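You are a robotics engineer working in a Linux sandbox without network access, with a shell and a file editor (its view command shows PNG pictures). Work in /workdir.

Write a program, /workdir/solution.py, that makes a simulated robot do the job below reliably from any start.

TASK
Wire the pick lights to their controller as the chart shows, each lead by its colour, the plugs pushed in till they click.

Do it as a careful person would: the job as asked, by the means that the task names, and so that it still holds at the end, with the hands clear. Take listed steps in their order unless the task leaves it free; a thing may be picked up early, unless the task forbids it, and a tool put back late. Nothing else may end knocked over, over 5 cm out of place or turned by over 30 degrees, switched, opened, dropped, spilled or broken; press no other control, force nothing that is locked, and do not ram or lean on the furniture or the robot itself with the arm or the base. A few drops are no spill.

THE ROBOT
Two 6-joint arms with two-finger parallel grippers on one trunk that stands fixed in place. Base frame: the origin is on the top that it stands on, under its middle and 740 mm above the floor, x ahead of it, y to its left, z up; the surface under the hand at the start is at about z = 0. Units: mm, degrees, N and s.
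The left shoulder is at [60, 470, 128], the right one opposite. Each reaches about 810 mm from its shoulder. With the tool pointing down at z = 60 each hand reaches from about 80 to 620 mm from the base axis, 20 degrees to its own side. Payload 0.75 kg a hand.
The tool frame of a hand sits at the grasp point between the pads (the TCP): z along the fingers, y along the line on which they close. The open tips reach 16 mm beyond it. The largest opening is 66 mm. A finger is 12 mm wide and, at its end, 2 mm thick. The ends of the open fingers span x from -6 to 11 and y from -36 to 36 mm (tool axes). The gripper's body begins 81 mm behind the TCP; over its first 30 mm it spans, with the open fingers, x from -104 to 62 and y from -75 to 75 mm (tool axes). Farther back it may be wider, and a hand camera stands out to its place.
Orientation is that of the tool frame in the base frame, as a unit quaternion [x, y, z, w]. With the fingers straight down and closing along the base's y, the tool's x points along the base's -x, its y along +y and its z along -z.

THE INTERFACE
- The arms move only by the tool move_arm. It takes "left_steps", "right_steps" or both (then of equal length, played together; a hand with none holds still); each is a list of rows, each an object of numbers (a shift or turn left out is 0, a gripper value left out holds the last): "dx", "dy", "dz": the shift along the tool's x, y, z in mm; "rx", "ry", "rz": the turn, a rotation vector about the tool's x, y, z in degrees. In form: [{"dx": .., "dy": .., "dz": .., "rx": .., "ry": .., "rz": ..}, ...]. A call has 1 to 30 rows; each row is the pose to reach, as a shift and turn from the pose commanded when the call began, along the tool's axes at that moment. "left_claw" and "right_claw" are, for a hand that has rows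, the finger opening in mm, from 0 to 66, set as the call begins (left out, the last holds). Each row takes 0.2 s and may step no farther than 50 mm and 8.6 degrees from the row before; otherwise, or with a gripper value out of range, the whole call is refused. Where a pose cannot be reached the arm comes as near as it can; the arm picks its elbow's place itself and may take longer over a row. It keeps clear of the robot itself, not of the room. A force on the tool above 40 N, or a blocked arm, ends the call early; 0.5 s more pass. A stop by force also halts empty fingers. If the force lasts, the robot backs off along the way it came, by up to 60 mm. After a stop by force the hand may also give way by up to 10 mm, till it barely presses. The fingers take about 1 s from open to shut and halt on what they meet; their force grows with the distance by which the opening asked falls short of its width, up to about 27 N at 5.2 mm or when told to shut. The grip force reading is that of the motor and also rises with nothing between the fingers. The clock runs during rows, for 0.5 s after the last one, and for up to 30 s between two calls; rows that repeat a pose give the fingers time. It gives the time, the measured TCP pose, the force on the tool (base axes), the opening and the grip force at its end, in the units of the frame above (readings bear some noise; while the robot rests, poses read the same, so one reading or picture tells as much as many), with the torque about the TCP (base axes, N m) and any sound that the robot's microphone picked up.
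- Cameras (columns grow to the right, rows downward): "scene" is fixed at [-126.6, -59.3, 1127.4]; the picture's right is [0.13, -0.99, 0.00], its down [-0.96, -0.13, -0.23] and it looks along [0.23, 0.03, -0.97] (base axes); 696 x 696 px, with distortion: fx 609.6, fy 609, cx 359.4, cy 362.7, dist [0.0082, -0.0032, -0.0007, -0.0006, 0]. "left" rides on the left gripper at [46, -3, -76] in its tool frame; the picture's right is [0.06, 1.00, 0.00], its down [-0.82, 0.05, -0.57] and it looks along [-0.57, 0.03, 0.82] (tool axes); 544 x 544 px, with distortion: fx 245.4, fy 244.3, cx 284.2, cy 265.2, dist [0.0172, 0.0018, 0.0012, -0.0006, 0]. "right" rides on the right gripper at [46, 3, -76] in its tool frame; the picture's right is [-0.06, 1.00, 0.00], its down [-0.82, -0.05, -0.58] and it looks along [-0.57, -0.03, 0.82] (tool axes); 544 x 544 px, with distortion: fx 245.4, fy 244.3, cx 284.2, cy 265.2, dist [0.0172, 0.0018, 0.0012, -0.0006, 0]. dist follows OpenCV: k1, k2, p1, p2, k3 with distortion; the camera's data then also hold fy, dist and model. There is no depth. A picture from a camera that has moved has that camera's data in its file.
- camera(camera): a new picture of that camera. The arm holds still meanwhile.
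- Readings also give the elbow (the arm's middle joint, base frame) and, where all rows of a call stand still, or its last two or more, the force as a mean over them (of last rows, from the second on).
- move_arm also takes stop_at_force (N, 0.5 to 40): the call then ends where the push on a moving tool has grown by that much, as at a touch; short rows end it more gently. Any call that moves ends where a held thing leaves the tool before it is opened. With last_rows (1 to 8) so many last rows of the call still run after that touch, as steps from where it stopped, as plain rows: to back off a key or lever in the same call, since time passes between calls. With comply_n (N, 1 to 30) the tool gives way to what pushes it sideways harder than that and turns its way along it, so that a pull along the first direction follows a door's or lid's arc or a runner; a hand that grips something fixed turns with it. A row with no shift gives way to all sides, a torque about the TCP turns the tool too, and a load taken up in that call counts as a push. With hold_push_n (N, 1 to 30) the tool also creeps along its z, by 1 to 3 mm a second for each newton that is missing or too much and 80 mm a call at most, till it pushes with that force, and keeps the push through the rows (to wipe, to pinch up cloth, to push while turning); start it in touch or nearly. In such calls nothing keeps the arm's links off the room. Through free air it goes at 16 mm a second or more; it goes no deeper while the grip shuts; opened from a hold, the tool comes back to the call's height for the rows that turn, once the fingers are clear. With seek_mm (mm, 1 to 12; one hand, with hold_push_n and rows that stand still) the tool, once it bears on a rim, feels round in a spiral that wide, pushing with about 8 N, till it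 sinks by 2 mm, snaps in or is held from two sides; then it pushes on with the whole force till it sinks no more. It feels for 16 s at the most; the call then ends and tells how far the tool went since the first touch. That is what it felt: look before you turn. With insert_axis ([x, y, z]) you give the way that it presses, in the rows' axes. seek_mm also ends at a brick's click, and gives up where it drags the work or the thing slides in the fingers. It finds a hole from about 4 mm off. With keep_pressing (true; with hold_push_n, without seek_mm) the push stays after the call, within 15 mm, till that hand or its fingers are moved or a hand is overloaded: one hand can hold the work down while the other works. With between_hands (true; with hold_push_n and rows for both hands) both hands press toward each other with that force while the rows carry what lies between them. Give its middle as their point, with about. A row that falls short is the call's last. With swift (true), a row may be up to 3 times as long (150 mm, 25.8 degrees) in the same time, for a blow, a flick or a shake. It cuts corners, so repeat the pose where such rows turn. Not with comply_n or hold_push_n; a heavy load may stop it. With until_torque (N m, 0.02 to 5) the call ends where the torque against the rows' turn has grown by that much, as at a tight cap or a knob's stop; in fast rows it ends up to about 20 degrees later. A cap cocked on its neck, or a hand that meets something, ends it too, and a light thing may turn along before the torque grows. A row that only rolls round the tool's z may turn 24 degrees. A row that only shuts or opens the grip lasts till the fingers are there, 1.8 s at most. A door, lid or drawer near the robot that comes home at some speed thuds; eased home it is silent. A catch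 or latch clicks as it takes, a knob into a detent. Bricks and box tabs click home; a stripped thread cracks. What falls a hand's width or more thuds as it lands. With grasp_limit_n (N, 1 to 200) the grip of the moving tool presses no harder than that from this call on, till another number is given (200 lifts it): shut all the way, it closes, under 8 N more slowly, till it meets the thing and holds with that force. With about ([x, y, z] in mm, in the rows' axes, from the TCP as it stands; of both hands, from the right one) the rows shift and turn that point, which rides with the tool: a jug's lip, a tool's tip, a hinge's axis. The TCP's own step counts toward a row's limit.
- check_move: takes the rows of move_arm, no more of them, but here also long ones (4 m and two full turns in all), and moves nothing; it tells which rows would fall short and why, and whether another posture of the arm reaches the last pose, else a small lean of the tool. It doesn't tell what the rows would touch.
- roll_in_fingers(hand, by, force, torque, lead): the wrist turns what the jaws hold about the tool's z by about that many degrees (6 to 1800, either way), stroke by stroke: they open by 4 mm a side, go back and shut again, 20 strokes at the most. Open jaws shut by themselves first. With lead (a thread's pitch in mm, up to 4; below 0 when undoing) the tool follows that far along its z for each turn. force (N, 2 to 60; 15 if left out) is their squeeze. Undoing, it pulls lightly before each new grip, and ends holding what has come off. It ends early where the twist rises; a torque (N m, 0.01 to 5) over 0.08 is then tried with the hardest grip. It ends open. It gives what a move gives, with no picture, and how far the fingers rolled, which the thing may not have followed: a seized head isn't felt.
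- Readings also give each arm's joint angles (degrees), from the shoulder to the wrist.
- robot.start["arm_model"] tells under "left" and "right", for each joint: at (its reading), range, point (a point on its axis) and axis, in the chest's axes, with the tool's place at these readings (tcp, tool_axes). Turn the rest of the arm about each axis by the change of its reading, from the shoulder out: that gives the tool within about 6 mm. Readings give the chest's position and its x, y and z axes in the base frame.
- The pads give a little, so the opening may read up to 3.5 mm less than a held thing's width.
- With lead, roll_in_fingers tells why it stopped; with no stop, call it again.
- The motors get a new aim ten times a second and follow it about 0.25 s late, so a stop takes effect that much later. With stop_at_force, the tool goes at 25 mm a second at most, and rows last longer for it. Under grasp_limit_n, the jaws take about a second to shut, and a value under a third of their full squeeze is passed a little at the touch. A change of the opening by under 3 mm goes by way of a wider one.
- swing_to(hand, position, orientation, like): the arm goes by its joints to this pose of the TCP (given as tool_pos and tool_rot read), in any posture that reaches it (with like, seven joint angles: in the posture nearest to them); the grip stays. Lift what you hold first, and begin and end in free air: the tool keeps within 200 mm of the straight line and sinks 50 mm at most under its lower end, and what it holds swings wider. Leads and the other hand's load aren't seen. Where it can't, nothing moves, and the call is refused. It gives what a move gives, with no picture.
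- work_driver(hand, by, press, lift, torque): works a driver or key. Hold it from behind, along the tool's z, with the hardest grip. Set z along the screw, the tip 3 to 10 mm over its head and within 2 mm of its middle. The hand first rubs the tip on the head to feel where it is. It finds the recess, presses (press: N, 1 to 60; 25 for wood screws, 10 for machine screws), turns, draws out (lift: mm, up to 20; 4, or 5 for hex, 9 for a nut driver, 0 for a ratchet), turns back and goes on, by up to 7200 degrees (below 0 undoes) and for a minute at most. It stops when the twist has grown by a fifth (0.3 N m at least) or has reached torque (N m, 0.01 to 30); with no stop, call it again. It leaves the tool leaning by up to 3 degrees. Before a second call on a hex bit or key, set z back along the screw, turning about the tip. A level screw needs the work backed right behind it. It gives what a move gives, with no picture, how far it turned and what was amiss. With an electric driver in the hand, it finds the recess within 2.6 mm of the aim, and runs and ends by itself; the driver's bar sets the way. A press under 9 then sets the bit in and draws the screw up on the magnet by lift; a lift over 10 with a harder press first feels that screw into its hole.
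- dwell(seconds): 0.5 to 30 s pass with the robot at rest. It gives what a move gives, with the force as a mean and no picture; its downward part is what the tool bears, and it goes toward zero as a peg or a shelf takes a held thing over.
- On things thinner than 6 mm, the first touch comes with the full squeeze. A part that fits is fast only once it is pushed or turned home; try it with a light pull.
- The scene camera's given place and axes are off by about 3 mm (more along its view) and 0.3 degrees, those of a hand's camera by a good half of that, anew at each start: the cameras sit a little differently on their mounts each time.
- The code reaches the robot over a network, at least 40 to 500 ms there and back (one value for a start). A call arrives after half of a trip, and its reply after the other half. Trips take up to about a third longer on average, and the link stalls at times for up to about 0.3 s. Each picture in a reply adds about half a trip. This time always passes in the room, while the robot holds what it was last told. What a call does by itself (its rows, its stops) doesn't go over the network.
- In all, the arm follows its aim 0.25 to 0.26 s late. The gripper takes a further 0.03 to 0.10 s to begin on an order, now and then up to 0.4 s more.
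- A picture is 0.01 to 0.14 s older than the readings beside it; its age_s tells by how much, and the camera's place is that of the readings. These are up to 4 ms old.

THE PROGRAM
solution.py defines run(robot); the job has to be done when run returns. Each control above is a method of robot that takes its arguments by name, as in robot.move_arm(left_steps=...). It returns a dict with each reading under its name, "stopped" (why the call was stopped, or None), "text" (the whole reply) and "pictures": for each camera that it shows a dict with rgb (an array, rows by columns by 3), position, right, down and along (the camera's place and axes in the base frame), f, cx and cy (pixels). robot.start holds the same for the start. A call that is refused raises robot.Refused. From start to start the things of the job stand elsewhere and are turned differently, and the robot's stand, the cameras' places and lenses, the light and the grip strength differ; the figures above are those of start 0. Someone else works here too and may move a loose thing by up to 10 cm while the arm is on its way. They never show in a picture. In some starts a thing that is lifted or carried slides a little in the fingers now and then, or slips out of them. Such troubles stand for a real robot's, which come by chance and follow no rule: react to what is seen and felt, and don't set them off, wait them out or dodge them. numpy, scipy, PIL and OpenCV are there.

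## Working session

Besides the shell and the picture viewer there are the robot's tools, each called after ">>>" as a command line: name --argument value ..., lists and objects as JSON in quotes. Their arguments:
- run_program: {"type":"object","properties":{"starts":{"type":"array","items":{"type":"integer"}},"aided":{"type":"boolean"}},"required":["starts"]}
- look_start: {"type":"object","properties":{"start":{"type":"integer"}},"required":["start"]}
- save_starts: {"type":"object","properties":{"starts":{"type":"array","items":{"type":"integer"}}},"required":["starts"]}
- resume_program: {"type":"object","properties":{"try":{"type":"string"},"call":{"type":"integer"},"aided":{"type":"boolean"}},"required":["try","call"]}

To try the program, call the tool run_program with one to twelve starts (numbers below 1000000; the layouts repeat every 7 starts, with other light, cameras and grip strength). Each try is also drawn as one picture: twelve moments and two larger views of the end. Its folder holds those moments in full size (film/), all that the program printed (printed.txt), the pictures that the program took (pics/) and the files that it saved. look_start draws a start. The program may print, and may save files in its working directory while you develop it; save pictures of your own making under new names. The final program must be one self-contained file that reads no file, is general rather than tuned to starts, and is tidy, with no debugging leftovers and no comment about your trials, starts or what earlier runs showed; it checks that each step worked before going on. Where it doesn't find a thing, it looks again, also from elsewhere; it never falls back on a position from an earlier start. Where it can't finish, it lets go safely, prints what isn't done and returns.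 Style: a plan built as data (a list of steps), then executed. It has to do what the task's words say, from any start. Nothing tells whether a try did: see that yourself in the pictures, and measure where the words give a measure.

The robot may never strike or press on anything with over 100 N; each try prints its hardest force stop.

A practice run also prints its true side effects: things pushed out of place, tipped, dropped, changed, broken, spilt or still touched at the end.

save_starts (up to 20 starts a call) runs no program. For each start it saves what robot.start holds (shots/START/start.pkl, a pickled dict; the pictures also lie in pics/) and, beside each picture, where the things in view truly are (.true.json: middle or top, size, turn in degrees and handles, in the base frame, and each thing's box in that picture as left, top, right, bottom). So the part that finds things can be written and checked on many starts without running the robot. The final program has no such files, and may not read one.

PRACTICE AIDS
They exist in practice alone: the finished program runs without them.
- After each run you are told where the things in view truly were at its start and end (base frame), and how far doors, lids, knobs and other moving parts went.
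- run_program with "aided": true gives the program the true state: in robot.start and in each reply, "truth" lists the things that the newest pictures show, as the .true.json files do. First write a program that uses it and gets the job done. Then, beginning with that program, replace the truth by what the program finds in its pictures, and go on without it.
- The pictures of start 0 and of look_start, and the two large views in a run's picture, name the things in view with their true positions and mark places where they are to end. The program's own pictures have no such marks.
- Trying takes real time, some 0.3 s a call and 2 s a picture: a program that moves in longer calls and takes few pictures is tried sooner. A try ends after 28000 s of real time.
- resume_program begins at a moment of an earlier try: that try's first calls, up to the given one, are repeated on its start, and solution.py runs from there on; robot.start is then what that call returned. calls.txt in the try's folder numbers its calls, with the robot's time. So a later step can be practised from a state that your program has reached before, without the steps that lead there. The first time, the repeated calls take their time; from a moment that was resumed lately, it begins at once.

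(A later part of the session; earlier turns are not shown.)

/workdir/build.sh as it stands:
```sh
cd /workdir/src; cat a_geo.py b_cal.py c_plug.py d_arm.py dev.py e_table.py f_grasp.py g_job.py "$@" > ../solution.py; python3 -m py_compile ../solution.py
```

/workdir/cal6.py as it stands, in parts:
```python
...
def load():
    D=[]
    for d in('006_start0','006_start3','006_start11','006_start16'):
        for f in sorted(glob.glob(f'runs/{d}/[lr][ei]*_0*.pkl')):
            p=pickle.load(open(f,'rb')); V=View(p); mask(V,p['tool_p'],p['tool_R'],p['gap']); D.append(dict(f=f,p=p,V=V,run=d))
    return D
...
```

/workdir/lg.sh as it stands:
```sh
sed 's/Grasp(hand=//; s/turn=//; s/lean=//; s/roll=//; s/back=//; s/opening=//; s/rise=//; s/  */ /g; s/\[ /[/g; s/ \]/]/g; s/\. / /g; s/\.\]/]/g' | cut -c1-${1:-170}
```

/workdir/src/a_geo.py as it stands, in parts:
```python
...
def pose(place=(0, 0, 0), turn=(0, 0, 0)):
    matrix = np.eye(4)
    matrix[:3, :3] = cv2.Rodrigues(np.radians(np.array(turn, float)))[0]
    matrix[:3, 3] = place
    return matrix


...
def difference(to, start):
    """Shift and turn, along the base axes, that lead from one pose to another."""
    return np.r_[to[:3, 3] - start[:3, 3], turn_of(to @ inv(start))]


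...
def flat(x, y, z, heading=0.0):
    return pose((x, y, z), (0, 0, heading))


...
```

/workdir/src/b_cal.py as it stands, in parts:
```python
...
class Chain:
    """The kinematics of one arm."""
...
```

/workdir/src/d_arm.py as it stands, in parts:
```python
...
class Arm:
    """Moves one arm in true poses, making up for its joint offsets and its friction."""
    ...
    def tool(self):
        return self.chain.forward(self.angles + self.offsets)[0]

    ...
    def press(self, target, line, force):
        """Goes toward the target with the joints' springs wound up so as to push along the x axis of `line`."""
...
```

View /workdir/runs/011_start3/film.png

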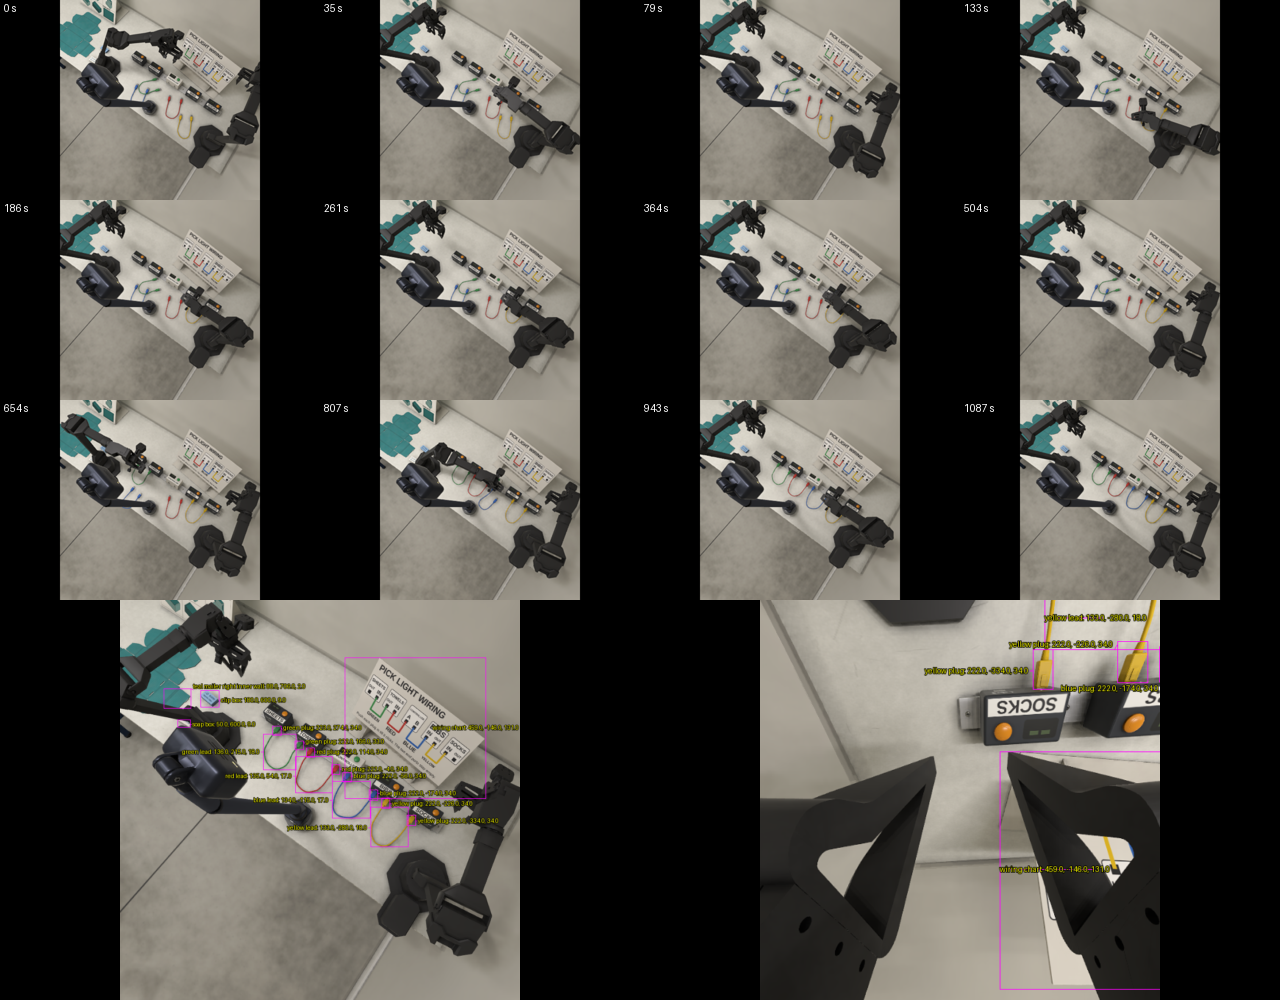

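```bash
cd /workdir; sed -n 86,186p runs/011_start3/log.txt | sh lg.sh 230; grep -c . runs/011_start3/calls.txt; grep -n -i "heard\|snap" runs/011_start3/calls.txt | head
```

```text
 in hand [-0.3 -0.5 2.4 -0.8 1 -0] tips [-4 0.6 -4.4] 0.73
103 r travel<insert [170 -335 45] err [-1.8 -0.7 -2 -4.2 3.5 0] F [0 -1 1] gap 14.9
105 r insert [185 -335 45] err [0.6 1 -1 -1.3 1.1 -0.1] F [-3 -2 1] gap 14.9
 view 23
 in hand [0.4 0.3 0.6 0.5 0.8 0.5] tips [-4.3 0.3 -5.1] 0.71
108 r insert [201 -335 45] err [-0.6 0.1 0.1 0.3 0.4 -0.2] F [-3 -2 -0] gap 14.9
 touch 8 (0, 0) [0 0] [0.8 0 -0.1]
109 r push 5 [202 -335 45] err [1.2 0.6 0.6 0.6 0.1 -0.2] F [-5 -2 -1] gap 14.9
 tip [3.5 0.5 0.6]
111 r push 7 [205 -335 45] err [1.5 0 0.3 0.2 -0.2 0] F [-8 -3 0] gap 14.9
 tip [6.6 0.1 0.4]
112 r push 9 [208 -335 45] err [0.4 0.1 0.4 0.1 0.1 0.3] F [-14 -4 7] gap 14.9
 tip [8.5 0.3 0.4]
114 r push 11 [210 -335 45] err [1.9 0.4 0.5 0 -0.2 -0.1] F [-11 -3 2] gap 14.8 !! heard: snap
 tip [11.9 0.4 0.6]
115 r insert 0 [211 -335 45] err [-0.1 0.2 -0 0 -0.2 -0.2] F [5 2 -4] gap 14.8
117 r release [211 -335 45] err [0 0 0 -0 -0 0] F [1 2 -0] gap 25.9
119 r release [211 -335 70] err [-1.1 -0.1 1.4 0.1 0.5 0.2] F [1 1 -4] gap 25.9
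121 r travel<check_port [198 -336 70] err [-0.1 -0.4 0.5 -2.1 1.9 0.1] F [2 3 0] gap 40.0
 view 24
 in port 8 [11.8 0.1 0] 0.80 clicked
125 r travel<look_at_table [135 -175 205] err [0.1 0.3 -1.9 -1.1 0.2 -0.1] F [-0 -3 -3] gap 65.8
 view 25
127 r look_at_table [135 -175 205] err [2 0.6 -0.2 0.1 -0.1 -0.1] F [-2 -4 -3] gap 65.8
 view 26
 plug yellow [80 -216 40] 0.93
 pick yellow [80 -216 5.9 0 0 40] 'right', 0, 15, 0, 5, 30, 1)
132 r travel<pick [76 -219 60] err [0.4 0 -0.5 0.3 -0.6 -0.1] F [1 1 2] gap 43.8
 view 27
 plug yellow [83 -213 40] 0.97
 hover [80.2 -214.5 6.2 -1.7 -0.1 42.7] 0.79
134 r pick [69 -225 33] err [-0.4 0 0.1 -0.2 0.3 -0.5] F [0 1 2] gap 29.9
 view 28
 near [80.5 -214.4 5.7 -2.1 -1.3 42.6] 0.68 'right', 0, 15, 0, 5, 30, 1)
137 r pick [77 -218 18] err [0.4 0.6 -0.5 0.4 0.2 -0.3] F [-0 0 2] gap 29.9
140 r pick [78 -219 17] err [0 0 0 0 0 -0] F [-0 -5 9] gap 14.7
141 r pick [74 -223 45] err [-0.7 1.6 1.9 0.3 0.1 -0] F [0 0 -3] gap 14.7
 view 29
 in hand [1.7 -0.4 1.1 -0.5 1.9 0.7] tips [-5.7 0.5 -6.5] 0.66
146 r travel<insert [169 -227 43] err [-0.4 -0.2 -1.1 -0.2 0.6 -0.2] F [-0 1 3] gap 14.7
147 r insert [184 -227 43] err [-0.9 1.6 -0.2 0.2 0.1 0.1] F [-1 -3 0] gap 14.7
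 view 30
 in hand [1.3 0.2 -0.2 0.1 -0.9 0.5] tips [-7.1 0.4 -6.1] 0.71
150 r insert [199 -227 44] err [-1.4 0.8 -0.4 0.3 0.1 0.2] F [-1 -4 0] gap 14.7
 touch 7 (0, 0) [0 0] [0.1 0.9 -0.5]
151 r push 5 [199 -227 44] err [1.8 0.4 -0.2 0.2 0 -0.2] F [-4 -2 -1] gap 14.7
 tip [3.4 0.3 -0.2]
153 r push 7 [203 -227 44] err [1.7 0.2 -0.2 0.2 0 0.4] F [-6 -3 -0] gap 14.7
 tip [6.5 0.5 -0.3]
154 r push 9 [206 -227 44] err [0 0.3 -0.1 0.3 -0.1 -0] F [-11 -2 2] gap 14.7
 tip [8 0.3 -0]
156 r push 11 [207 -227 44] err [1.3 0.1 0 0.3 0 0.3] F [-12 -2 3] gap 14.7
 tip [10.9 0.4 0]
157 r push 13 [210 -228 44] err [0.6 0.1 -0.1 0.2 -0.2 0.3] F [-15 -4 2] gap 14.7
 tip [13 0.3 0.1]
159 r push 15 [211 -228 44] err [0 0.1 -0.1 0.1 -0.1 0.3] F [-19 -5 5] gap 14.7
 tip [13.1 0.3 -0]
160 r push 17 [211 -228 44] err [0 0.2 -0 0.1 0 0.2] F [-21 -2 6] gap 14.6
 tip [13 0.3 -0.1]
162 r push 19 [211 -228 44] err [0.1 0.2 -0.1 0.2 0 0.3] F [-23 -4 7] gap 14.6
 tip [13.1 0.4 -0.1]
163 r push 21 [211 -228 44] err [0.2 0.2 -0.1 0.2 0 0.3] F [-26 -0 7] gap 14.6
 tip [13.2 0.4 -0.1]
165 r push 23 [211 -228 44] err [0.2 0.2 -0.1 0.2 0 0.2] F [-28 -2 8] gap 14.6
 tip [13.2 0.3 -0.1]
166 r insert 0 [211 -227 44] err [-0.2 0.5 0.1 -0 -0 0] F [2 4 2] gap 14.6
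168 r release [210 -227 43] err [0 0 0 -0 -0 0] F [1 4 -2] gap 26.1
170 r release [210 -227 68] err [-0.8 -0.2 0.2 0.3 0 0] F [-0 1 -4] gap 26.1
172 r travel<check_port [199 -228 70] err [-1.5 -1.7 -1.5 0.1 0.2 0.2] F [0 1 3] gap 39.9
 view 31
 in port 7 [12.2 0.1 -0.4] 0.75 
176 r travel<check_port [199 -228 70] err [-0.5 -0.7 -0.4 -0.2 -0.2 -0.2] F [0 1 3] gap 39.9
 view 32
 in port 7 [12.2 -0.1 -0.2] 0.84 
178 r shove [185 -228 61] err [-0.1 -0 -0.3 -0.2 0.1 -0] F [0 1 2] gap 21.6
179 r shove [195 -228 45] err [0.5 0 -0 -0.3 0.1 -0.3] F [-0 1 1] gap 21.6
182 r shove [196 -227 44] err [0 0 0 -0 -0 -0] F [1 3 3] gap 11.3
183 r push 10 [196 -227 44] err [-0.5 0.1 -0.2 0.2 0.1 0] F [-15 -5 2] gap 11.3
 tip [12.5 0.2 -0.3]
185 r push 13 [196 -227 44] err [-0.4 0.5 -0.4 0.2 0.2 -0.4] F [-17 -2 3] gap 11.3
 tip [12.6 0.2 -0.6]
186 r push 16 [196 -227 44] err [0 0.7 -0.1 0.3 0.2 -0.3] F [-21 -3 1] gap 11.2
 tip [13 0.5 -0.3]
188 r push 19 [196 -227 44] err [0.1 0.8 -0.1 0.3 0.1 -0.3] F [-23 -2 2] gap 11.2
 tip [13.1 0.6 -0.2]
189 r push 22 [196 -227 44] err [0.2 0.9 -0 0.4 0.1 -0.3] F [-27 0 2] gap 11.2
 tip [13.2 0.8 -0.1]
190 r push 25 [196 -227 44] err [0.3 1.1 -0 0.4 0.1 -0.4] F [-30 -2 2] gap 11.2
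 tip [13.3 0.9 -0.1]
192 r push 28 [196 -227 44] err [0.3 1.1 -0 0.4 0.1 -0.4] F [-35 -2 2] gap 11.2
 tip [13.3 0.9 -0.1]
194 r shove 0 [197 -226 44] err [0 0.9 -0.1 0.2 -0 -0.2] F [-0 2 -2] gap 11.2
196 r release [196 -225 44] err [0 0 0 -0 -0 -0] F [0 3 -1] gap 25.9
197 r release [196 -225 69] err [0.5 -0.1 1.6 0.1 0 0.1] F [-1 0 -4] gap 25.9
200 r travel<check_port [199 -228 70] err [0.2 -0.5 -0.9 0 -0.2 -0.3] F [0 0 4] gap 40.2
 view 33
 in port 7 [12.8 0.4 -0.5] 0.84 
203 r travel<check_port [199 -228 70] err [0.6 -0.1 -0.6 0.1 -0.2 0.1] F [0 -1 3] gap 40.2
 view 34
 in port 7 [12.2 0 -0.1] 0.84 
205 r shove [185 -228 61] err [-0.3 -0.4 -0.8 -0.1 0.2 0.3] F [-0 -0 2] gap 22.2
651
```

```bash
cd /workdir; sed -n 70,100p runs/011_start3/calls.txt | cut -c1-200; ls runs/011_start3 | grep -v "^v\|^map"; cat src/exp2.py; for s in 1 2 3 4 5 6; do echo == $s; grep -A1 "heard" runs/011_start$s/log.txt | grep -v "^--" | sh lg.sh 150 | paste - - | cut -c1-200; done
```

```text
70 127.4 s camera
71 132.0 s move_arm
72 132.3 s camera
73 134.5 s move_arm
74 135.0 s camera
75 137.4 s move_arm
76 139.8 s move_arm
77 141.2 s move_arm
78 141.6 s camera
79 145.5 s move_arm
80 147.1 s move_arm
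81 147.5 s camera
82 149.8 s move_arm
83 151.3 s move_arm
84 152.8 s move_arm
85 154.2 s move_arm
86 155.7 s move_arm
87 157.2 s move_arm
88 158.7 s move_arm
89 160.2 s move_arm
90 161.8 s move_arm
91 163.4 s move_arm
92 164.8 s move_arm
93 166.2 s move_arm
94 168.5 s move_arm
95 170.0 s move_arm
96 172.4 s move_arm
97 172.8 s camera
98 175.5 s move_arm
99 175.9 s camera
100 177.5 s move_arm
calls.txt
film
film.png
log.pkl
log.txt
pics
printed.txt
solution.py
def rehold(a,colour,held):
    v=a.look(); g=fit_plug([v],colour,a.tool@held,(3,3,3,2,5,3)); say('   inhand diff',show(inv(a.tool@held)@g.pose),g.share); return inv(a.tool)@g.pose,v
def run(robot):
    try:
        A,C=setup(robot)
        for h,colour,k,port,test in(('left','green',1,4,True),('right','yellow',1,8,True),('right','yellow',0,7,False)):
            a=A[h]; c,yaw,_=truth_plugs(robot,colour)[k]; say(c,yaw)
            if k==0: c,yaw,_=min(truth_plugs(robot,colour),key=lambda t:t[0][2])
            held=pick(robot,a,C,colour,c,yaw)
            P=C.port(port); at=lambda d,y=0,z=0:P@pose((d-TIP,y,z))@inv(held)
            tip=lambda:show(inv(P)@a.tool@held@pose((TIP,0,0)))
            a.go(at(-45),at(-18),step=25,tag='front'); held,v=rehold(a,colour,held); say('   port fit',C.add(v)); P=C.port(port)
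            def line(y,z):
                a.go(at(-6,y,z),step=4,tag='app'); a.go(at(-3,y,z),step=2,tag='app')
            if test:
                for y,z in((0,0),(1.5,0),(3,0),(-1.5,0),(-3,0),(0,1.5),(0,3),(0,-1.5),(0,-3)):
                    line(y,z); t0=tip(); a.press(at(4,y,z),P[:3,3],P[:3,0]*3,tag='probe'); say('   PROBE',y,z,'from',t0[:3],'to',tip())
                    t=tip(); a.press(at(-6,t[1],t[2]),P[:3,3],P[:3,0]*0,tag='back')
                    if tip()[0]>-2: a.press(at(-6,t[1],t[2]),P[:3,3],P[:3,0]*-5,tag='back2')
                    a.go(at(-10),step=3,tag='out')
                held,v=rehold(a,colour,held)
            line(0,0); a.press(at(5),P[:3,3],P[:3,0]*3,tag='enter'); say('   tip',tip())
            for F in(6,10,14,18,22,26):
                t=tip(); a.press(at(13,t[1],t[2]),P[:3,3],P[:3,0]*F,rows=4,tag='push %d'%F); say('   tip',tip())
                if 'snap' in a.reply['text']: break
            rehold(a,colour,held)
            a.press(a.tool,P[:3,3],np.zeros(3),tag='relax'); say('   tip',tip())
            a.go(a.tool,claw=30,hold=3,tag='open')
            a.go(pose((-10,0,30))@a.tool,step=15,tag='away'); v=a.look()
            g=fit_plug([v],colour,P@pose((-BODY[0],0,0)),(5,2,2,3,3,3)); say('   seated',show(inv(P)@g.pose@pose((BODY[0],0,0))),g.share,g.spread)
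            a.go(pose((-30,0,40))@a.tool,step=15,tag='away')
            if h=='left': a.go(hand_pose((170,200,150)),hand_pose((230,420,200)))
    finally:
        pickle.dump(LOG,open('log.pkl','wb'))
== 1
131 l push 11 [212 273 44] err [2.1 0.2 0.5 -0.1 0 0.3] F [-12 3 2] gap 14.9 !! heard: snap	 tip [12.3 0.4 0.5]
168 l push 15 [212 165 44] err [0.1 0.3 -0.9 0 0.1 -0] F [-20 5 1] gap 14.7 !! heard: snap	 tip [12.9 0.3 -0.9]
234 r push 13 [212 -5 45] err [2.3 0.6 -0.1 -0 0.1 -0] F [-16 -2 3] gap 14.7 !! heard: snap	 tip [12.7 0.6 -0.2]
270 l push 11 [212 113 45] err [2.8 0.6 0.1 0.1 0 -0] F [-13 2 -2] gap 14.7 !! heard: snap	 tip [12.7 0.6 0]
350 r push 15 [208 -335 43] err [1.7 -0.1 0 -0 -0.1 0.1] F [-13 -2 4] gap 14.7 !! heard: snap	 tip [12 -0.1 0.1]
401 r push 11 [214 -227 44] err [2.4 -0.2 0.8 0 0 -0] F [-14 -4 5] gap 14.8 !! heard: snap	 tip [12.3 -0.2 0.8]
496 r push 11 [210 -175 44] err [1.7 -0.5 1 0.2 0.1 0.1] F [-12 -1 0] gap 14.6 !! heard: snap	 tip [11.4 -0.4 1]
537 r push 11 [212 -56 45] err [2.9 -0.4 0.2 0.1 0.2 -0.1] F [-15 -6 -0] gap 14.8 !! heard: snap	 tip [12.7 -0.4 0.2]
== 2
100 r push 13 [213 -227 46] err [1.7 0.1 -0.2 -0.1 0 0.2] F [-14 -2 1] gap 15.1 !! heard: snap	 tip [11.4 0.2 -0.2]
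145 r push 13 [211 -334 48] err [0.5 0.2 -0.1 -0 -0.1 0.2] F [-17 -2 6] gap 14.9 !! heard: snap	 tip [11.3 0.3 -0.1]
231 l push 11 [213 273 46] err [2.6 0.3 -0.1 0.1 -0.4 0.1] F [-12 4 2] gap 15.0 !! heard: snap	 tip [12.8 0.3 0.1]
267 l push 11 [214 165 46] err [2.6 0.5 -0.4 -0 -0.1 0] F [-12 4 1] gap 15.0 !! heard: snap	 tip [12.9 0.5 -0.3]
311 l push 11 [217 113 48] err [2.9 1 0.5 -0.4 -0.1 -0.1] F [-12 4 1] gap 15.0 !! heard: snap	 tip [13 0.8 0.5]
353 r push 13 [214 -4 45] err [2.4 0.6 0 0.3 -0 -0] F [-16 -3 3] gap 14.9 !! heard: snap	 tip [12.7 0.6 0]
467 r push 13 [212 -175 43] err [2.3 -0 0.6 0 -0.1 0.2] F [-18 -5 3] gap 15.1 !! heard: snap	 tip [11.6 0.1 0.6]
509 r push 11 [213 -56 44] err [2 -0.1 0.7 0 0.1 0.4] F [-12 -1 -3] gap 15.1 !! heard: snap	 tip [11.1 0.1 0.6]
== 3
114 r push 11 [210 -335 45] err [1.9 0.4 0.5 0 -0.2 -0.1] F [-11 -3 2] gap 14.8 !! heard: snap	 tip [11.9 0.4 0.6]
575 l push 11 [217 273 45] err [0.9 -0.5 0.6 -0.2 0 -0.2] F [-16 4 6] gap 14.8 !! heard: snap	 tip [13 -0.6 0.6]
617 l push 11 [214 165 45] err [2.3 -0.7 0 -0 0 -0.2] F [-12 3 2] gap 15.1 !! heard: snap	 tip [11.9 -0.8 -0]
684 l push 11 [215 114 45] err [2.4 -0.8 0.2 -0.2 -0.2 0.5] F [-12 5 2] gap 14.6 !! heard: snap	 tip [13.2 -0.6 0.3]
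728 r push 11 [215 -5 45] err [2.9 0.1 0.3 0.1 0 0.3] F [-12 -3 -0] gap 14.7 !! heard: snap	 tip [12.7 0.3 0.2]
807 l push 13 [214 -56 47] err [2.4 -0.5 -0.3 0 0 -0.3] F [-16 7 -2] gap 14.6 !! heard: snap	 tip [13.1 -0.6 -0.3]
852 r push 11 [212 -176 44] err [2 -0.1 -0.1 0 -0.1 0] F [-12 -3 0] gap 14.7 !! heard: snap	 tip [11.6 -0.1 0]
== 4
116 r push 13 [215 -226 43] err [1.8 0.4 -0.4 0.1 0.3 0] F [-13 -0 2] gap 15.2 !! heard: snap	 tip [10.6 0.4 -0.5]
181 r push 15 [218 -334 45] err [0.2 0.6 -1.1 0 0.2 -0.1] F [-21 -4 10] gap 15.1 !! heard: snap	 tip [12.1 0.5 -1.3]
217 l push 11 [212 274 46] err [1.9 0.7 -0.4 -0 0.1 -0.3] F [-12 2 2] gap 14.9 !! heard: snap	 tip [12.1 0.5 -0.5]
252 l push 13 [212 166 46] err [2.7 0.8 -0.6 -0.2 -0.1 -0.3] F [-15 4 0] gap 15.0 !! heard: snap	 tip [13.1 0.6 -0.5]
285 l push 11 [213 114 46] err [2.1 0.6 -0.5 0.1 0 0.1] F [-11 3 0] gap 14.7 !! heard: snap	 tip [12.7 0.7 -0.5]
322 r push 11 [213 -4 45] err [2.9 0.8 -0.2 0.1 0.1 -0.2] F [-15 -5 1] gap 15.3 !! heard: snap	 tip [12.5 0.7 -0.3]
417 r push 13 [216 -174 45] err [2.4 0.3 0 0.5 -0 0.5] F [-14 -1 1] gap 14.9 !! heard: snap	 tip [13.1 0.7 0]
450 r push 13 [213 -56 45] err [2.4 0.1 -0.2 -0.1 0 0.1] F [-17 -5 -1] gap 15.2 !! heard: snap	 tip [12.6 0.1 -0.2]
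== 5
96 l push 13 [219 273 45] err [1 0.1 -1.2 -0.1 0.4 -0.2] F [-17 4 4] gap 14.7 !! heard: snap	 tip [13.5 -0 -1.4]
133 l push 13 [214 165 46] err [2.3 -0.3 -0.8 -0.1 -0.1 -0.4] F [-13 1 -1] gap 14.9 !! heard: snap	 tip [12.1 -0.5 -0.7]
204 r push 13 [217 -5 46] err [1.4 0.1 -0.1 0.1 -0 0.3] F [-14 0 -3] gap 14.8 !! heard: snap	 tip [11.9 0.3 -0.1]
243 l push 11 [218 112 45] err [3.1 0.3 -0.5 -0.2 0.2 0] F [-14 7 2] gap 15.1 !! heard: snap	 tip [13.4 0.2 -0.6]
312 r push 15 [220 -336 43] err [0.3 0.3 -0.5 -0 0.1 0.9] F [-18 1 2] gap 15.0 !! heard: snap	 tip [10.5 0.7 -0.5]
352 r push 15 [220 -227 44] err [0.6 0.2 0.4 0.4 -0.4 0.5] F [-18 -1 1] gap 14.7 !! heard: snap	 tip [12.6 0.6 0.6]
431 l push 13 [216 -58 48] err [2.7 0.2 -0 -0.1 0.1 0.4] F [-15 -5 6] gap 14.6 !! heard: snap	 tip [12.8 0.3 -0.1]
471 r push 11 [218 -175 46] err [2.8 0.3 0.4 0.3 0 -0.1] F [-12 -4 0] gap 14.9 !! heard: snap	 tip [14 0.3 0.4]
== 6
97 l push 13 [221 272 46] err [0.8 -0 0.1 0 0.1 -0.5] F [-14 1 1] gap 14.9 !! heard: snap	 tip [13 -0.2 0.1]
134 l push 11 [216 164 47] err [2.7 -0.5 0.4 -0.3 -0 -0.5] F [-12 2 1] gap 14.8 !! heard: snap	 tip [12.5 -0.8 0.5]
201 l push 11 [217 112 45] err [2.6 -0.8 0.8 0 0 -0.3] F [-12 4 1] gap 15.2 !! heard: snap	 tip [12.4 -0.9 0.8]
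242 r push 13 [216 -7 45] err [2.6 0.1 -0.1 -0.1 0 0.1] F [-15 -6 -2] gap 15.0 !! heard: snap	 tip [12.5 0.2 -0.1]
308 r push 15 [214 -336 44] err [0.3 -0.1 -1.2 -0 0.1 0.1] F [-22 -5 6] gap 15.1 !! heard: snap	 tip [12 -0.1 -1.3]
346 r push 15 [214 -228 42] err [0.3 -0.5 -0.3 0.1 0.2 0.3] F [-17 -2 0] gap 15.0 !! heard: snap	 tip [10.9 -0.3 -0.4]
447 r push 11 [215 -176 45] err [1.7 -0.2 -0.6 0.1 0.2 0.5] F [-12 -2 -0] gap 15.0 !! heard: snap	 tip [11.4 0.1 -0.7]
483 r push 13 [213 -58 43] err [2.6 -0 -0.2 0 0 0.3] F [-14 -2 0] gap 14.7 !! heard: snap	 tip [12.1 0.2 -0.2]
```

```bash
cd /workdir; cat > src/exp4.py <<'E'
def run(robot):
    st=dict(robot.start)
    print('arm_model' in st, st['time_s'])
    if 'arm_model' not in st: st['arm_model']=ARM_MODEL
    arm=Arm(robot,'right',Chain(st,'right'))
    t,lead=min(LEADS_AT,key=lambda e:abs(e[0]-st['time_s'])); arm.lead=np.array(lead); print(t)
    line=flat(*(arm.tool[:3,3]+(22,0,-10)))
    x0=arm.tool.copy()
    arm.press(arm.tool,line,0); print('relax',difference(arm.tool,x0)[:3],arm.force)
    x0=arm.tool.copy()
    for f in (2,4,6,8,10,12):
        arm.press(pose((-1.5,0,0))@arm.tool,line,-f); print('pull',f,difference(arm.tool,x0),arm.force,arm.gap,arm.reply.get('heard'))
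        if arm.tool[0,3]<x0[0,3]-7: break
    arm.press(arm.tool,line,0); print('relax',difference(arm.tool,x0)[:3],arm.force)
    for f in (5,7,9,11,13,15):
        arm.press(pose((1.5,0,0))@arm.tool,line,f); print('push',f,difference(arm.tool,x0),arm.force,arm.gap,arm.reply.get('heard'))
E
python3 - <<'E'
import pickle,numpy as np
L=pickle.load(open('runs/011_start3/log.pkl','rb'))
st=pickle.load(open('shots/3/start.pkl','rb'))
am={h:{k:np.array(v).tolist() for k,v in st['arm_model'][h].items()} for h in('left','right')}
open('src/exp4.py','a').write('ARM_MODEL=%r\nLEADS_AT=%r\n'%(am,[(float(e['t']),e['lead'].tolist()) for e in L if 145<e['t']<170]))
E
sh build.sh exp4.py
```

```text
(no output)
```

>>> resume_program --try "011_start3" --call 85

```text
start 3: the program ran to its end; ended at 171 s after 14 calls; force stops 0; side effects: pick yellow lead a is still touched; picture: runs/012_start3/film.png
truly, at the start (base frame, mm): red lead middle [78.0, -148.0, 3.0]; red plug middle [146.0, -72.0, 7.0], turned -67.0 degrees; red plug middle [180.0, -155.0, 7.0], turned -67.0 degrees; green lead middle [107.0, 125.0, 6.0]; green plug middle [207.0, 106.0, 7.0], turned -129.0 degrees; green plug middle [150.0, 36.0, 7.0], turned -129.0 degrees; blue lead middle [-3.0, 117.0, 3.0]; blue plug middle [75.0, 184.0, 7.0], turned -76.0 degrees; blue plug middle [97.0, 96.0, 7.0], turned -76.0 degrees; yellow lead middle [14.0, -294.0, 3.0]; yellow plug middle [77.0, -220.0, 7.0], turned -68.0 degrees; yellow plug middle [116.0, -287.0, 7.0], turned -60.0 degrees; wiring chart middle [459.0, -146.0, 131.0], turned -99.0 degrees
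truly, at the end (base frame, mm): red lead middle [78.0, -147.0, 3.0]; red plug middle [146.0, -72.0, 7.0], turned -67.0 degrees; red plug middle [180.0, -155.0, 7.0], turned -70.0 degrees; green lead middle [107.0, 125.0, 6.0]; green plug middle [207.0, 106.0, 7.0], turned -129.0 degrees; green plug middle [150.0, 36.0, 7.0], turned -129.0 degrees; blue lead middle [-3.0, 117.0, 3.0]; blue plug middle [75.0, 184.0, 7.0], turned -76.0 degrees; blue plug middle [97.0, 96.0, 7.0], turned -76.0 degrees; yellow lead middle [132.0, -281.0, 17.0]; yellow plug middle [222.0, -226.0, 33.0], turned -89.0 degrees; yellow plug middle [220.0, -334.0, 34.0], turned -90.0 degrees; wiring chart middle [459.0, -146.0, 131.0], turned -99.0 degrees; clip box middle [180.0, 600.0, 9.0], turned -95.0 degrees; soap box middle [50.0, 600.0, 9.0], turned -86.0 degrees; teal mailer right inner wall middle [88.0, 706.0, 2.0], turned to 0.0 degrees (shut 90.0, open 0.0)
truly, parts that move: teal mailer right inner wall turns from 90 (shut) to 0 (open) degrees: 0 at the start, 0 to 0 on the way, 0 at the end
True 150.0
149.8
relax [ 0.1 -0.  -0. ] [-7.2  4.1  1.4]
pull 2 [-0.1 -0.2 -0.  -0.2 -0.2  0.8] [ 1.  10.1 -4.8] 14.8 None
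pull 4 [-0.2 -0.6 -0.2 -0.4 -0.5  1.3] [ 4.7 12.4 -7.4] 14.8 None
pull 6 [-0.4 -1.  -0.3 -0.4 -0.8  2.1] [ 6.  11.  -7.8] 14.8 None
pull 8 [-0.6 -1.3 -0.4 -0.4 -1.2  3.1] [ 6.3 10.3 -8.1] 14.8 None
pull 10 [-2.3 -1.4 -0.5 -0.5 -1.2  3.4] [ 5.6  6.5 -3.2] 14.8 None
pull 12 [-9.9 -1.7 -1.2 -0.6 -1.1  4.1] [ 1.2  3.3 -1.5] 14.8 None
relax [-5.5 -2.1 -0.8] [-2.8  5.9 -2.4]
push 5 [-0.4 -2.2 -0.9 -0.2 -1.9  4.6] [-11.    0.7  -0.9] 14.8 None
push 7 [ 3.7 -2.2 -0.6 -0.1 -2.   4.6] [-14.9  -0.9   4. ] 14.8 snap
push 9 [ 4.2 -2.  -0.6  0.2 -1.9  4.2] [-23.2  -2.6   6.9] 14.8 None
push 11 [ 4.6 -1.4 -0.7  0.4 -1.9  3.7] [-26.2  -1.9   9.4] 14.8 None
push 13 [ 4.8 -1.3 -0.7  0.5 -1.9  3.5] [-29.3  -4.    7.4] 14.8 None
push 15 [ 4.8 -1.2 -0.8  0.5 -1.8  3.4] [-30.6  -4.4   8.2] 14.8 None
```

>>> resume_program --try "011_start3" --call 88

```text
start 3: the program ran to its end; ended at 175 s after 14 calls; force stops 0; side effects: pick yellow lead a is still touched; picture: runs/013_start3/film.png
truly, at the start (base frame, mm): red lead middle [78.0, -148.0, 3.0]; red plug middle [146.0, -72.0, 7.0], turned -67.0 degrees; red plug middle [180.0, -155.0, 7.0], turned -67.0 degrees; green lead middle [107.0, 125.0, 6.0]; green plug middle [207.0, 106.0, 7.0], turned -129.0 degrees; green plug middle [150.0, 36.0, 7.0], turned -129.0 degrees; blue lead middle [-3.0, 117.0, 3.0]; blue plug middle [75.0, 184.0, 7.0], turned -76.0 degrees; blue plug middle [97.0, 96.0, 7.0], turned -76.0 degrees; yellow lead middle [14.0, -294.0, 3.0]; yellow plug middle [77.0, -220.0, 7.0], turned -68.0 degrees; yellow plug middle [116.0, -287.0, 7.0], turned -60.0 degrees; wiring chart middle [459.0, -146.0, 131.0], turned -99.0 degrees
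truly, at the end (base frame, mm): red lead middle [78.0, -147.0, 3.0]; red plug middle [146.0, -72.0, 7.0], turned -67.0 degrees; red plug middle [180.0, -155.0, 7.0], turned -70.0 degrees; green lead middle [107.0, 125.0, 6.0]; green plug middle [207.0, 106.0, 7.0], turned -129.0 degrees; green plug middle [150.0, 36.0, 7.0], turned -129.0 degrees; blue lead middle [-3.0, 117.0, 3.0]; blue plug middle [75.0, 184.0, 7.0], turned -76.0 degrees; blue plug middle [97.0, 96.0, 7.0], turned -76.0 degrees; yellow lead middle [133.0, -279.0, 17.0]; yellow plug middle [222.0, -226.0, 33.0], turned -91.0 degrees; yellow plug middle [220.0, -334.0, 34.0], turned -90.0 degrees; wiring chart middle [459.0, -146.0, 131.0], turned -99.0 degrees; clip box middle [180.0, 600.0, 9.0], turned -95.0 degrees; soap box middle [50.0, 600.0, 9.0], turned -86.0 degrees; teal mailer right inner wall middle [88.0, 706.0, 2.0], turned to 0.0 degrees (shut 90.0, open 0.0)
truly, parts that move: teal mailer right inner wall turns from 90 (shut) to 0 (open) degrees: 0 at the start, 0 to 0 on the way, 0 at the end
True 154.2
154.2
relax [-0.1  0.3 -0.1] [-4.7  3.9  2.4]
pull 2 [-0.1 -0.1  0.1  0.1 -0.1  0.1] [ 4.3  9.9 -5.6] 14.8 None
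pull 4 [-0.3 -0.2  0.   0.1 -0.3  0.4] [ 6.2 10.7 -7.5] 14.8 None
pull 6 [-0.4 -0.2  0.   0.1 -0.5  0.5] [ 9.5  8.8 -9.8] 14.8 None
pull 8 [-0.6 -0.1 -0.1  0.3 -0.6  0.5] [10.1  8.9 -5. ] 14.8 None
pull 10 [-0.8 -0.1 -0.1  0.3 -0.6  0.5] [11.1  8.2 -6.4] 14.8 None
pull 12 [-1.9 -0.2 -0.1  0.4 -0.8  0.3] [12.4  6.6 -4.3] 14.8 None
relax [-2.1 -0.5 -0.1] [-2.6  2.9  0.6]
push 5 [-0.6 -0.6 -0.   0.8 -0.7  0. ] [-12.5  -0.4   1.9] 14.8 None
push 7 [-0.1 -0.6 -0.   0.9 -0.7  0. ] [-17.8  -2.6   7.6] 14.8 None
push 9 [-0.1 -0.6 -0.   0.9 -0.5  0.1] [-20.1  -2.2   8.9] 14.8 None
push 11 [-0.1 -0.5 -0.   1.1 -0.4 -0.1] [-21.7  -2.4  10.4] 14.8 None
push 13 [ 0.  -0.6 -0.1  1.  -0.3  0. ] [-25.6  -5.1   9.7] 14.8 None
push 15 [ 0.1 -0.7 -0.1  1.  -0.2  0.3] [-26.6  -3.    9.8] 14.8 None
```

```bash
cd /workdir; sed -i "s/key=lambda e:abs(e\[0\]-st\['time_s'\]))/key=lambda e:abs(e[0]-4.3-st['time_s']))/" src/exp4.py; sed -i 's/for f in (2,4,6,8,10,12):/for f in (1,2,3,4,6,8,10):/' src/exp4.py; sh build.sh exp4.py
```

```text
(no output)
```

>>> resume_program --try "011_start3" --call 85

```text
start 3: the program ran to its end; ended at 165 s after 10 calls; force stops 0; side effects: pick yellow lead a is still touched; picture: runs/014_start3/film.png
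truly, at the start (base frame, mm): red lead middle [78.0, -148.0, 3.0]; red plug middle [146.0, -72.0, 7.0], turned -67.0 degrees; red plug middle [180.0, -155.0, 7.0], turned -67.0 degrees; green lead middle [107.0, 125.0, 6.0]; green plug middle [207.0, 106.0, 7.0], turned -129.0 degrees; green plug middle [150.0, 36.0, 7.0], turned -129.0 degrees; blue lead middle [-3.0, 117.0, 3.0]; blue plug middle [75.0, 184.0, 7.0], turned -76.0 degrees; blue plug middle [97.0, 96.0, 7.0], turned -76.0 degrees; yellow lead middle [14.0, -294.0, 3.0]; yellow plug middle [77.0, -220.0, 7.0], turned -68.0 degrees; yellow plug middle [116.0, -287.0, 7.0], turned -60.0 degrees; wiring chart middle [459.0, -146.0, 131.0], turned -99.0 degrees
truly, at the end (base frame, mm): red lead middle [78.0, -147.0, 3.0]; red plug middle [146.0, -72.0, 7.0], turned -67.0 degrees; red plug middle [180.0, -155.0, 7.0], turned -70.0 degrees; green lead middle [107.0, 125.0, 6.0]; green plug middle [207.0, 106.0, 7.0], turned -129.0 degrees; green plug middle [150.0, 36.0, 7.0], turned -129.0 degrees; blue lead middle [-3.0, 117.0, 3.0]; blue plug middle [75.0, 184.0, 7.0], turned -76.0 degrees; blue plug middle [97.0, 96.0, 7.0], turned -76.0 degrees; yellow lead middle [133.0, -279.0, 17.0]; yellow plug middle [222.0, -226.0, 33.0], turned -91.0 degrees; yellow plug middle [220.0, -334.0, 34.0], turned -90.0 degrees; wiring chart middle [459.0, -146.0, 131.0], turned -99.0 degrees; clip box middle [180.0, 600.0, 9.0], turned -95.0 degrees; soap box middle [50.0, 600.0, 9.0], turned -86.0 degrees; teal mailer right inner wall middle [88.0, 706.0, 2.0], turned to 0.0 degrees (shut 90.0, open 0.0)
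truly, parts that move: teal mailer right inner wall turns from 90 (shut) to 0 (open) degrees: 0 at the start, 0 to 0 on the way, 0 at the end
True 150.0
154.2
relax [ 0.   0.3 -0.1] [ 2.3  4.7 -0.3]
pull 1 [-1.3 -0.4 -0.2 -0.1 -0.3  0.6] [ 6.   9.5 -4.9] 14.8 None
pull 2 [-7.8 -1.5 -0.8 -0.3 -0.2  0.4] [ 0.8  5.3 -1.6] 14.8 None
relax [-8.4 -1.7 -1.1] [ 1.6  1.6 -1.8]
push 5 [-5.6 -0.8 -0.7  0.2 -0.3  0.7] [-3.1 -0.6  1.6] 14.8 None
push 7 [-1.3 -0.5 -0.5  0.5 -0.5  0.6] [-5.9 -0.5  3.2] 14.8 None
push 9 [ 0.1 -0.3 -0.4  0.8 -0.4  0.2] [-10.   -1.9   4.3] 14.8 None
push 11 [ 1.3 -0.2 -0.4  0.9 -0.4  0. ] [-13.4  -2.7   3.4] 14.8 None
push 13 [ 4.5 -0.4 -0.4  1.2 -0.6  0.1] [-12.4  -0.5   2.3] 14.8 snap
push 15 [ 4.9 -1.  -0.4  1.2 -0.3  0.4] [-20.7  -4.   10.5] 14.8 None
```

>>> resume_program --try "011_start3" --call 88

```text
start 3: the program ran to its end; ended at 175 s after 14 calls; force stops 0; side effects: pick yellow lead a is still touched; picture: runs/015_start3/film.png
truly, at the start (base frame, mm): red lead middle [78.0, -148.0, 3.0]; red plug middle [146.0, -72.0, 7.0], turned -67.0 degrees; red plug middle [180.0, -155.0, 7.0], turned -67.0 degrees; green lead middle [107.0, 125.0, 6.0]; green plug middle [207.0, 106.0, 7.0], turned -129.0 degrees; green plug middle [150.0, 36.0, 7.0], turned -129.0 degrees; blue lead middle [-3.0, 117.0, 3.0]; blue plug middle [75.0, 184.0, 7.0], turned -76.0 degrees; blue plug middle [97.0, 96.0, 7.0], turned -76.0 degrees; yellow lead middle [14.0, -294.0, 3.0]; yellow plug middle [77.0, -220.0, 7.0], turned -68.0 degrees; yellow plug middle [116.0, -287.0, 7.0], turned -60.0 degrees; wiring chart middle [459.0, -146.0, 131.0], turned -99.0 degrees
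truly, at the end (base frame, mm): red lead middle [78.0, -147.0, 3.0]; red plug middle [146.0, -72.0, 7.0], turned -67.0 degrees; red plug middle [180.0, -155.0, 7.0], turned -70.0 degrees; green lead middle [107.0, 125.0, 6.0]; green plug middle [207.0, 106.0, 7.0], turned -129.0 degrees; green plug middle [150.0, 36.0, 7.0], turned -129.0 degrees; blue lead middle [-3.0, 117.0, 3.0]; blue plug middle [75.0, 184.0, 7.0], turned -76.0 degrees; blue plug middle [97.0, 96.0, 7.0], turned -76.0 degrees; yellow lead middle [132.0, -280.0, 17.0]; yellow plug middle [222.0, -226.0, 33.0], turned -91.0 degrees; yellow plug middle [220.0, -334.0, 34.0], turned -90.0 degrees; wiring chart middle [459.0, -146.0, 131.0], turned -99.0 degrees; clip box middle [180.0, 600.0, 9.0], turned -95.0 degrees; soap box middle [50.0, 600.0, 9.0], turned -86.0 degrees; teal mailer right inner wall middle [88.0, 706.0, 2.0], turned to 0.0 degrees (shut 90.0, open 0.0)
truly, parts that move: teal mailer right inner wall turns from 90 (shut) to 0 (open) degrees: 0 at the start, 0 to 0 on the way, 0 at the end
True 154.2
158.7
relax [-0.   0.3 -0.1] [ 1.9  1.9 -0.2]
pull 1 [-0.2 -0.1  0.1 -0.1 -0.   0.1] [ 8.8  8.8 -6.3] 14.8 None
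pull 2 [-0.4 -0.2  0.1 -0.3 -0.1  0.3] [10.3 10.6 -8.4] 14.8 None
pull 3 [-0.6 -0.3 -0.1 -0.3 -0.5  0.3] [11.3  8.5 -8. ] 14.8 None
pull 4 [-1.2 -0.3 -0.1 -0.4 -0.8  0.6] [11.8  9.5 -8.7] 14.8 None
pull 6 [-2.8 -0.4 -0.3 -0.4 -0.7  0.7] [11.6  7.6 -6.5] 14.8 None
pull 8 [-16.1   1.4  -1.3  -0.5   0.2   1.6] [ 1.4  3.2 -0.5] 14.8 pop
relax [-17.3   0.8  -1.6] [ 0.8 -0.5 -0.3]
push 5 [-11.5  -0.8  -1.3  -0.3   0.2   0.5] [-2.4 -3.9  1.1] 14.8 None
push 7 [-10.7  -0.4  -1.4  -0.2   0.3   0.6] [-9.6 -2.8  6.4] 14.8 None
push 9 [-10.6  -0.2  -1.3   0.    0.6   0.5] [-12.9  -3.4   8.8] 14.8 None
push 11 [-5.6 -0.5 -1.1  0.2  0.5  0.4] [-9.5 -1.5  2.6] 14.8 None
push 13 [-3.7 -0.6 -0.9  0.3  0.5  0.3] [-15.  -3.   5.] 14.8 None
push 15 [-0.3 -0.9 -0.9  0.4  0.2  0.4] [-14.3  -1.2   3.6] 14.8 snap
```

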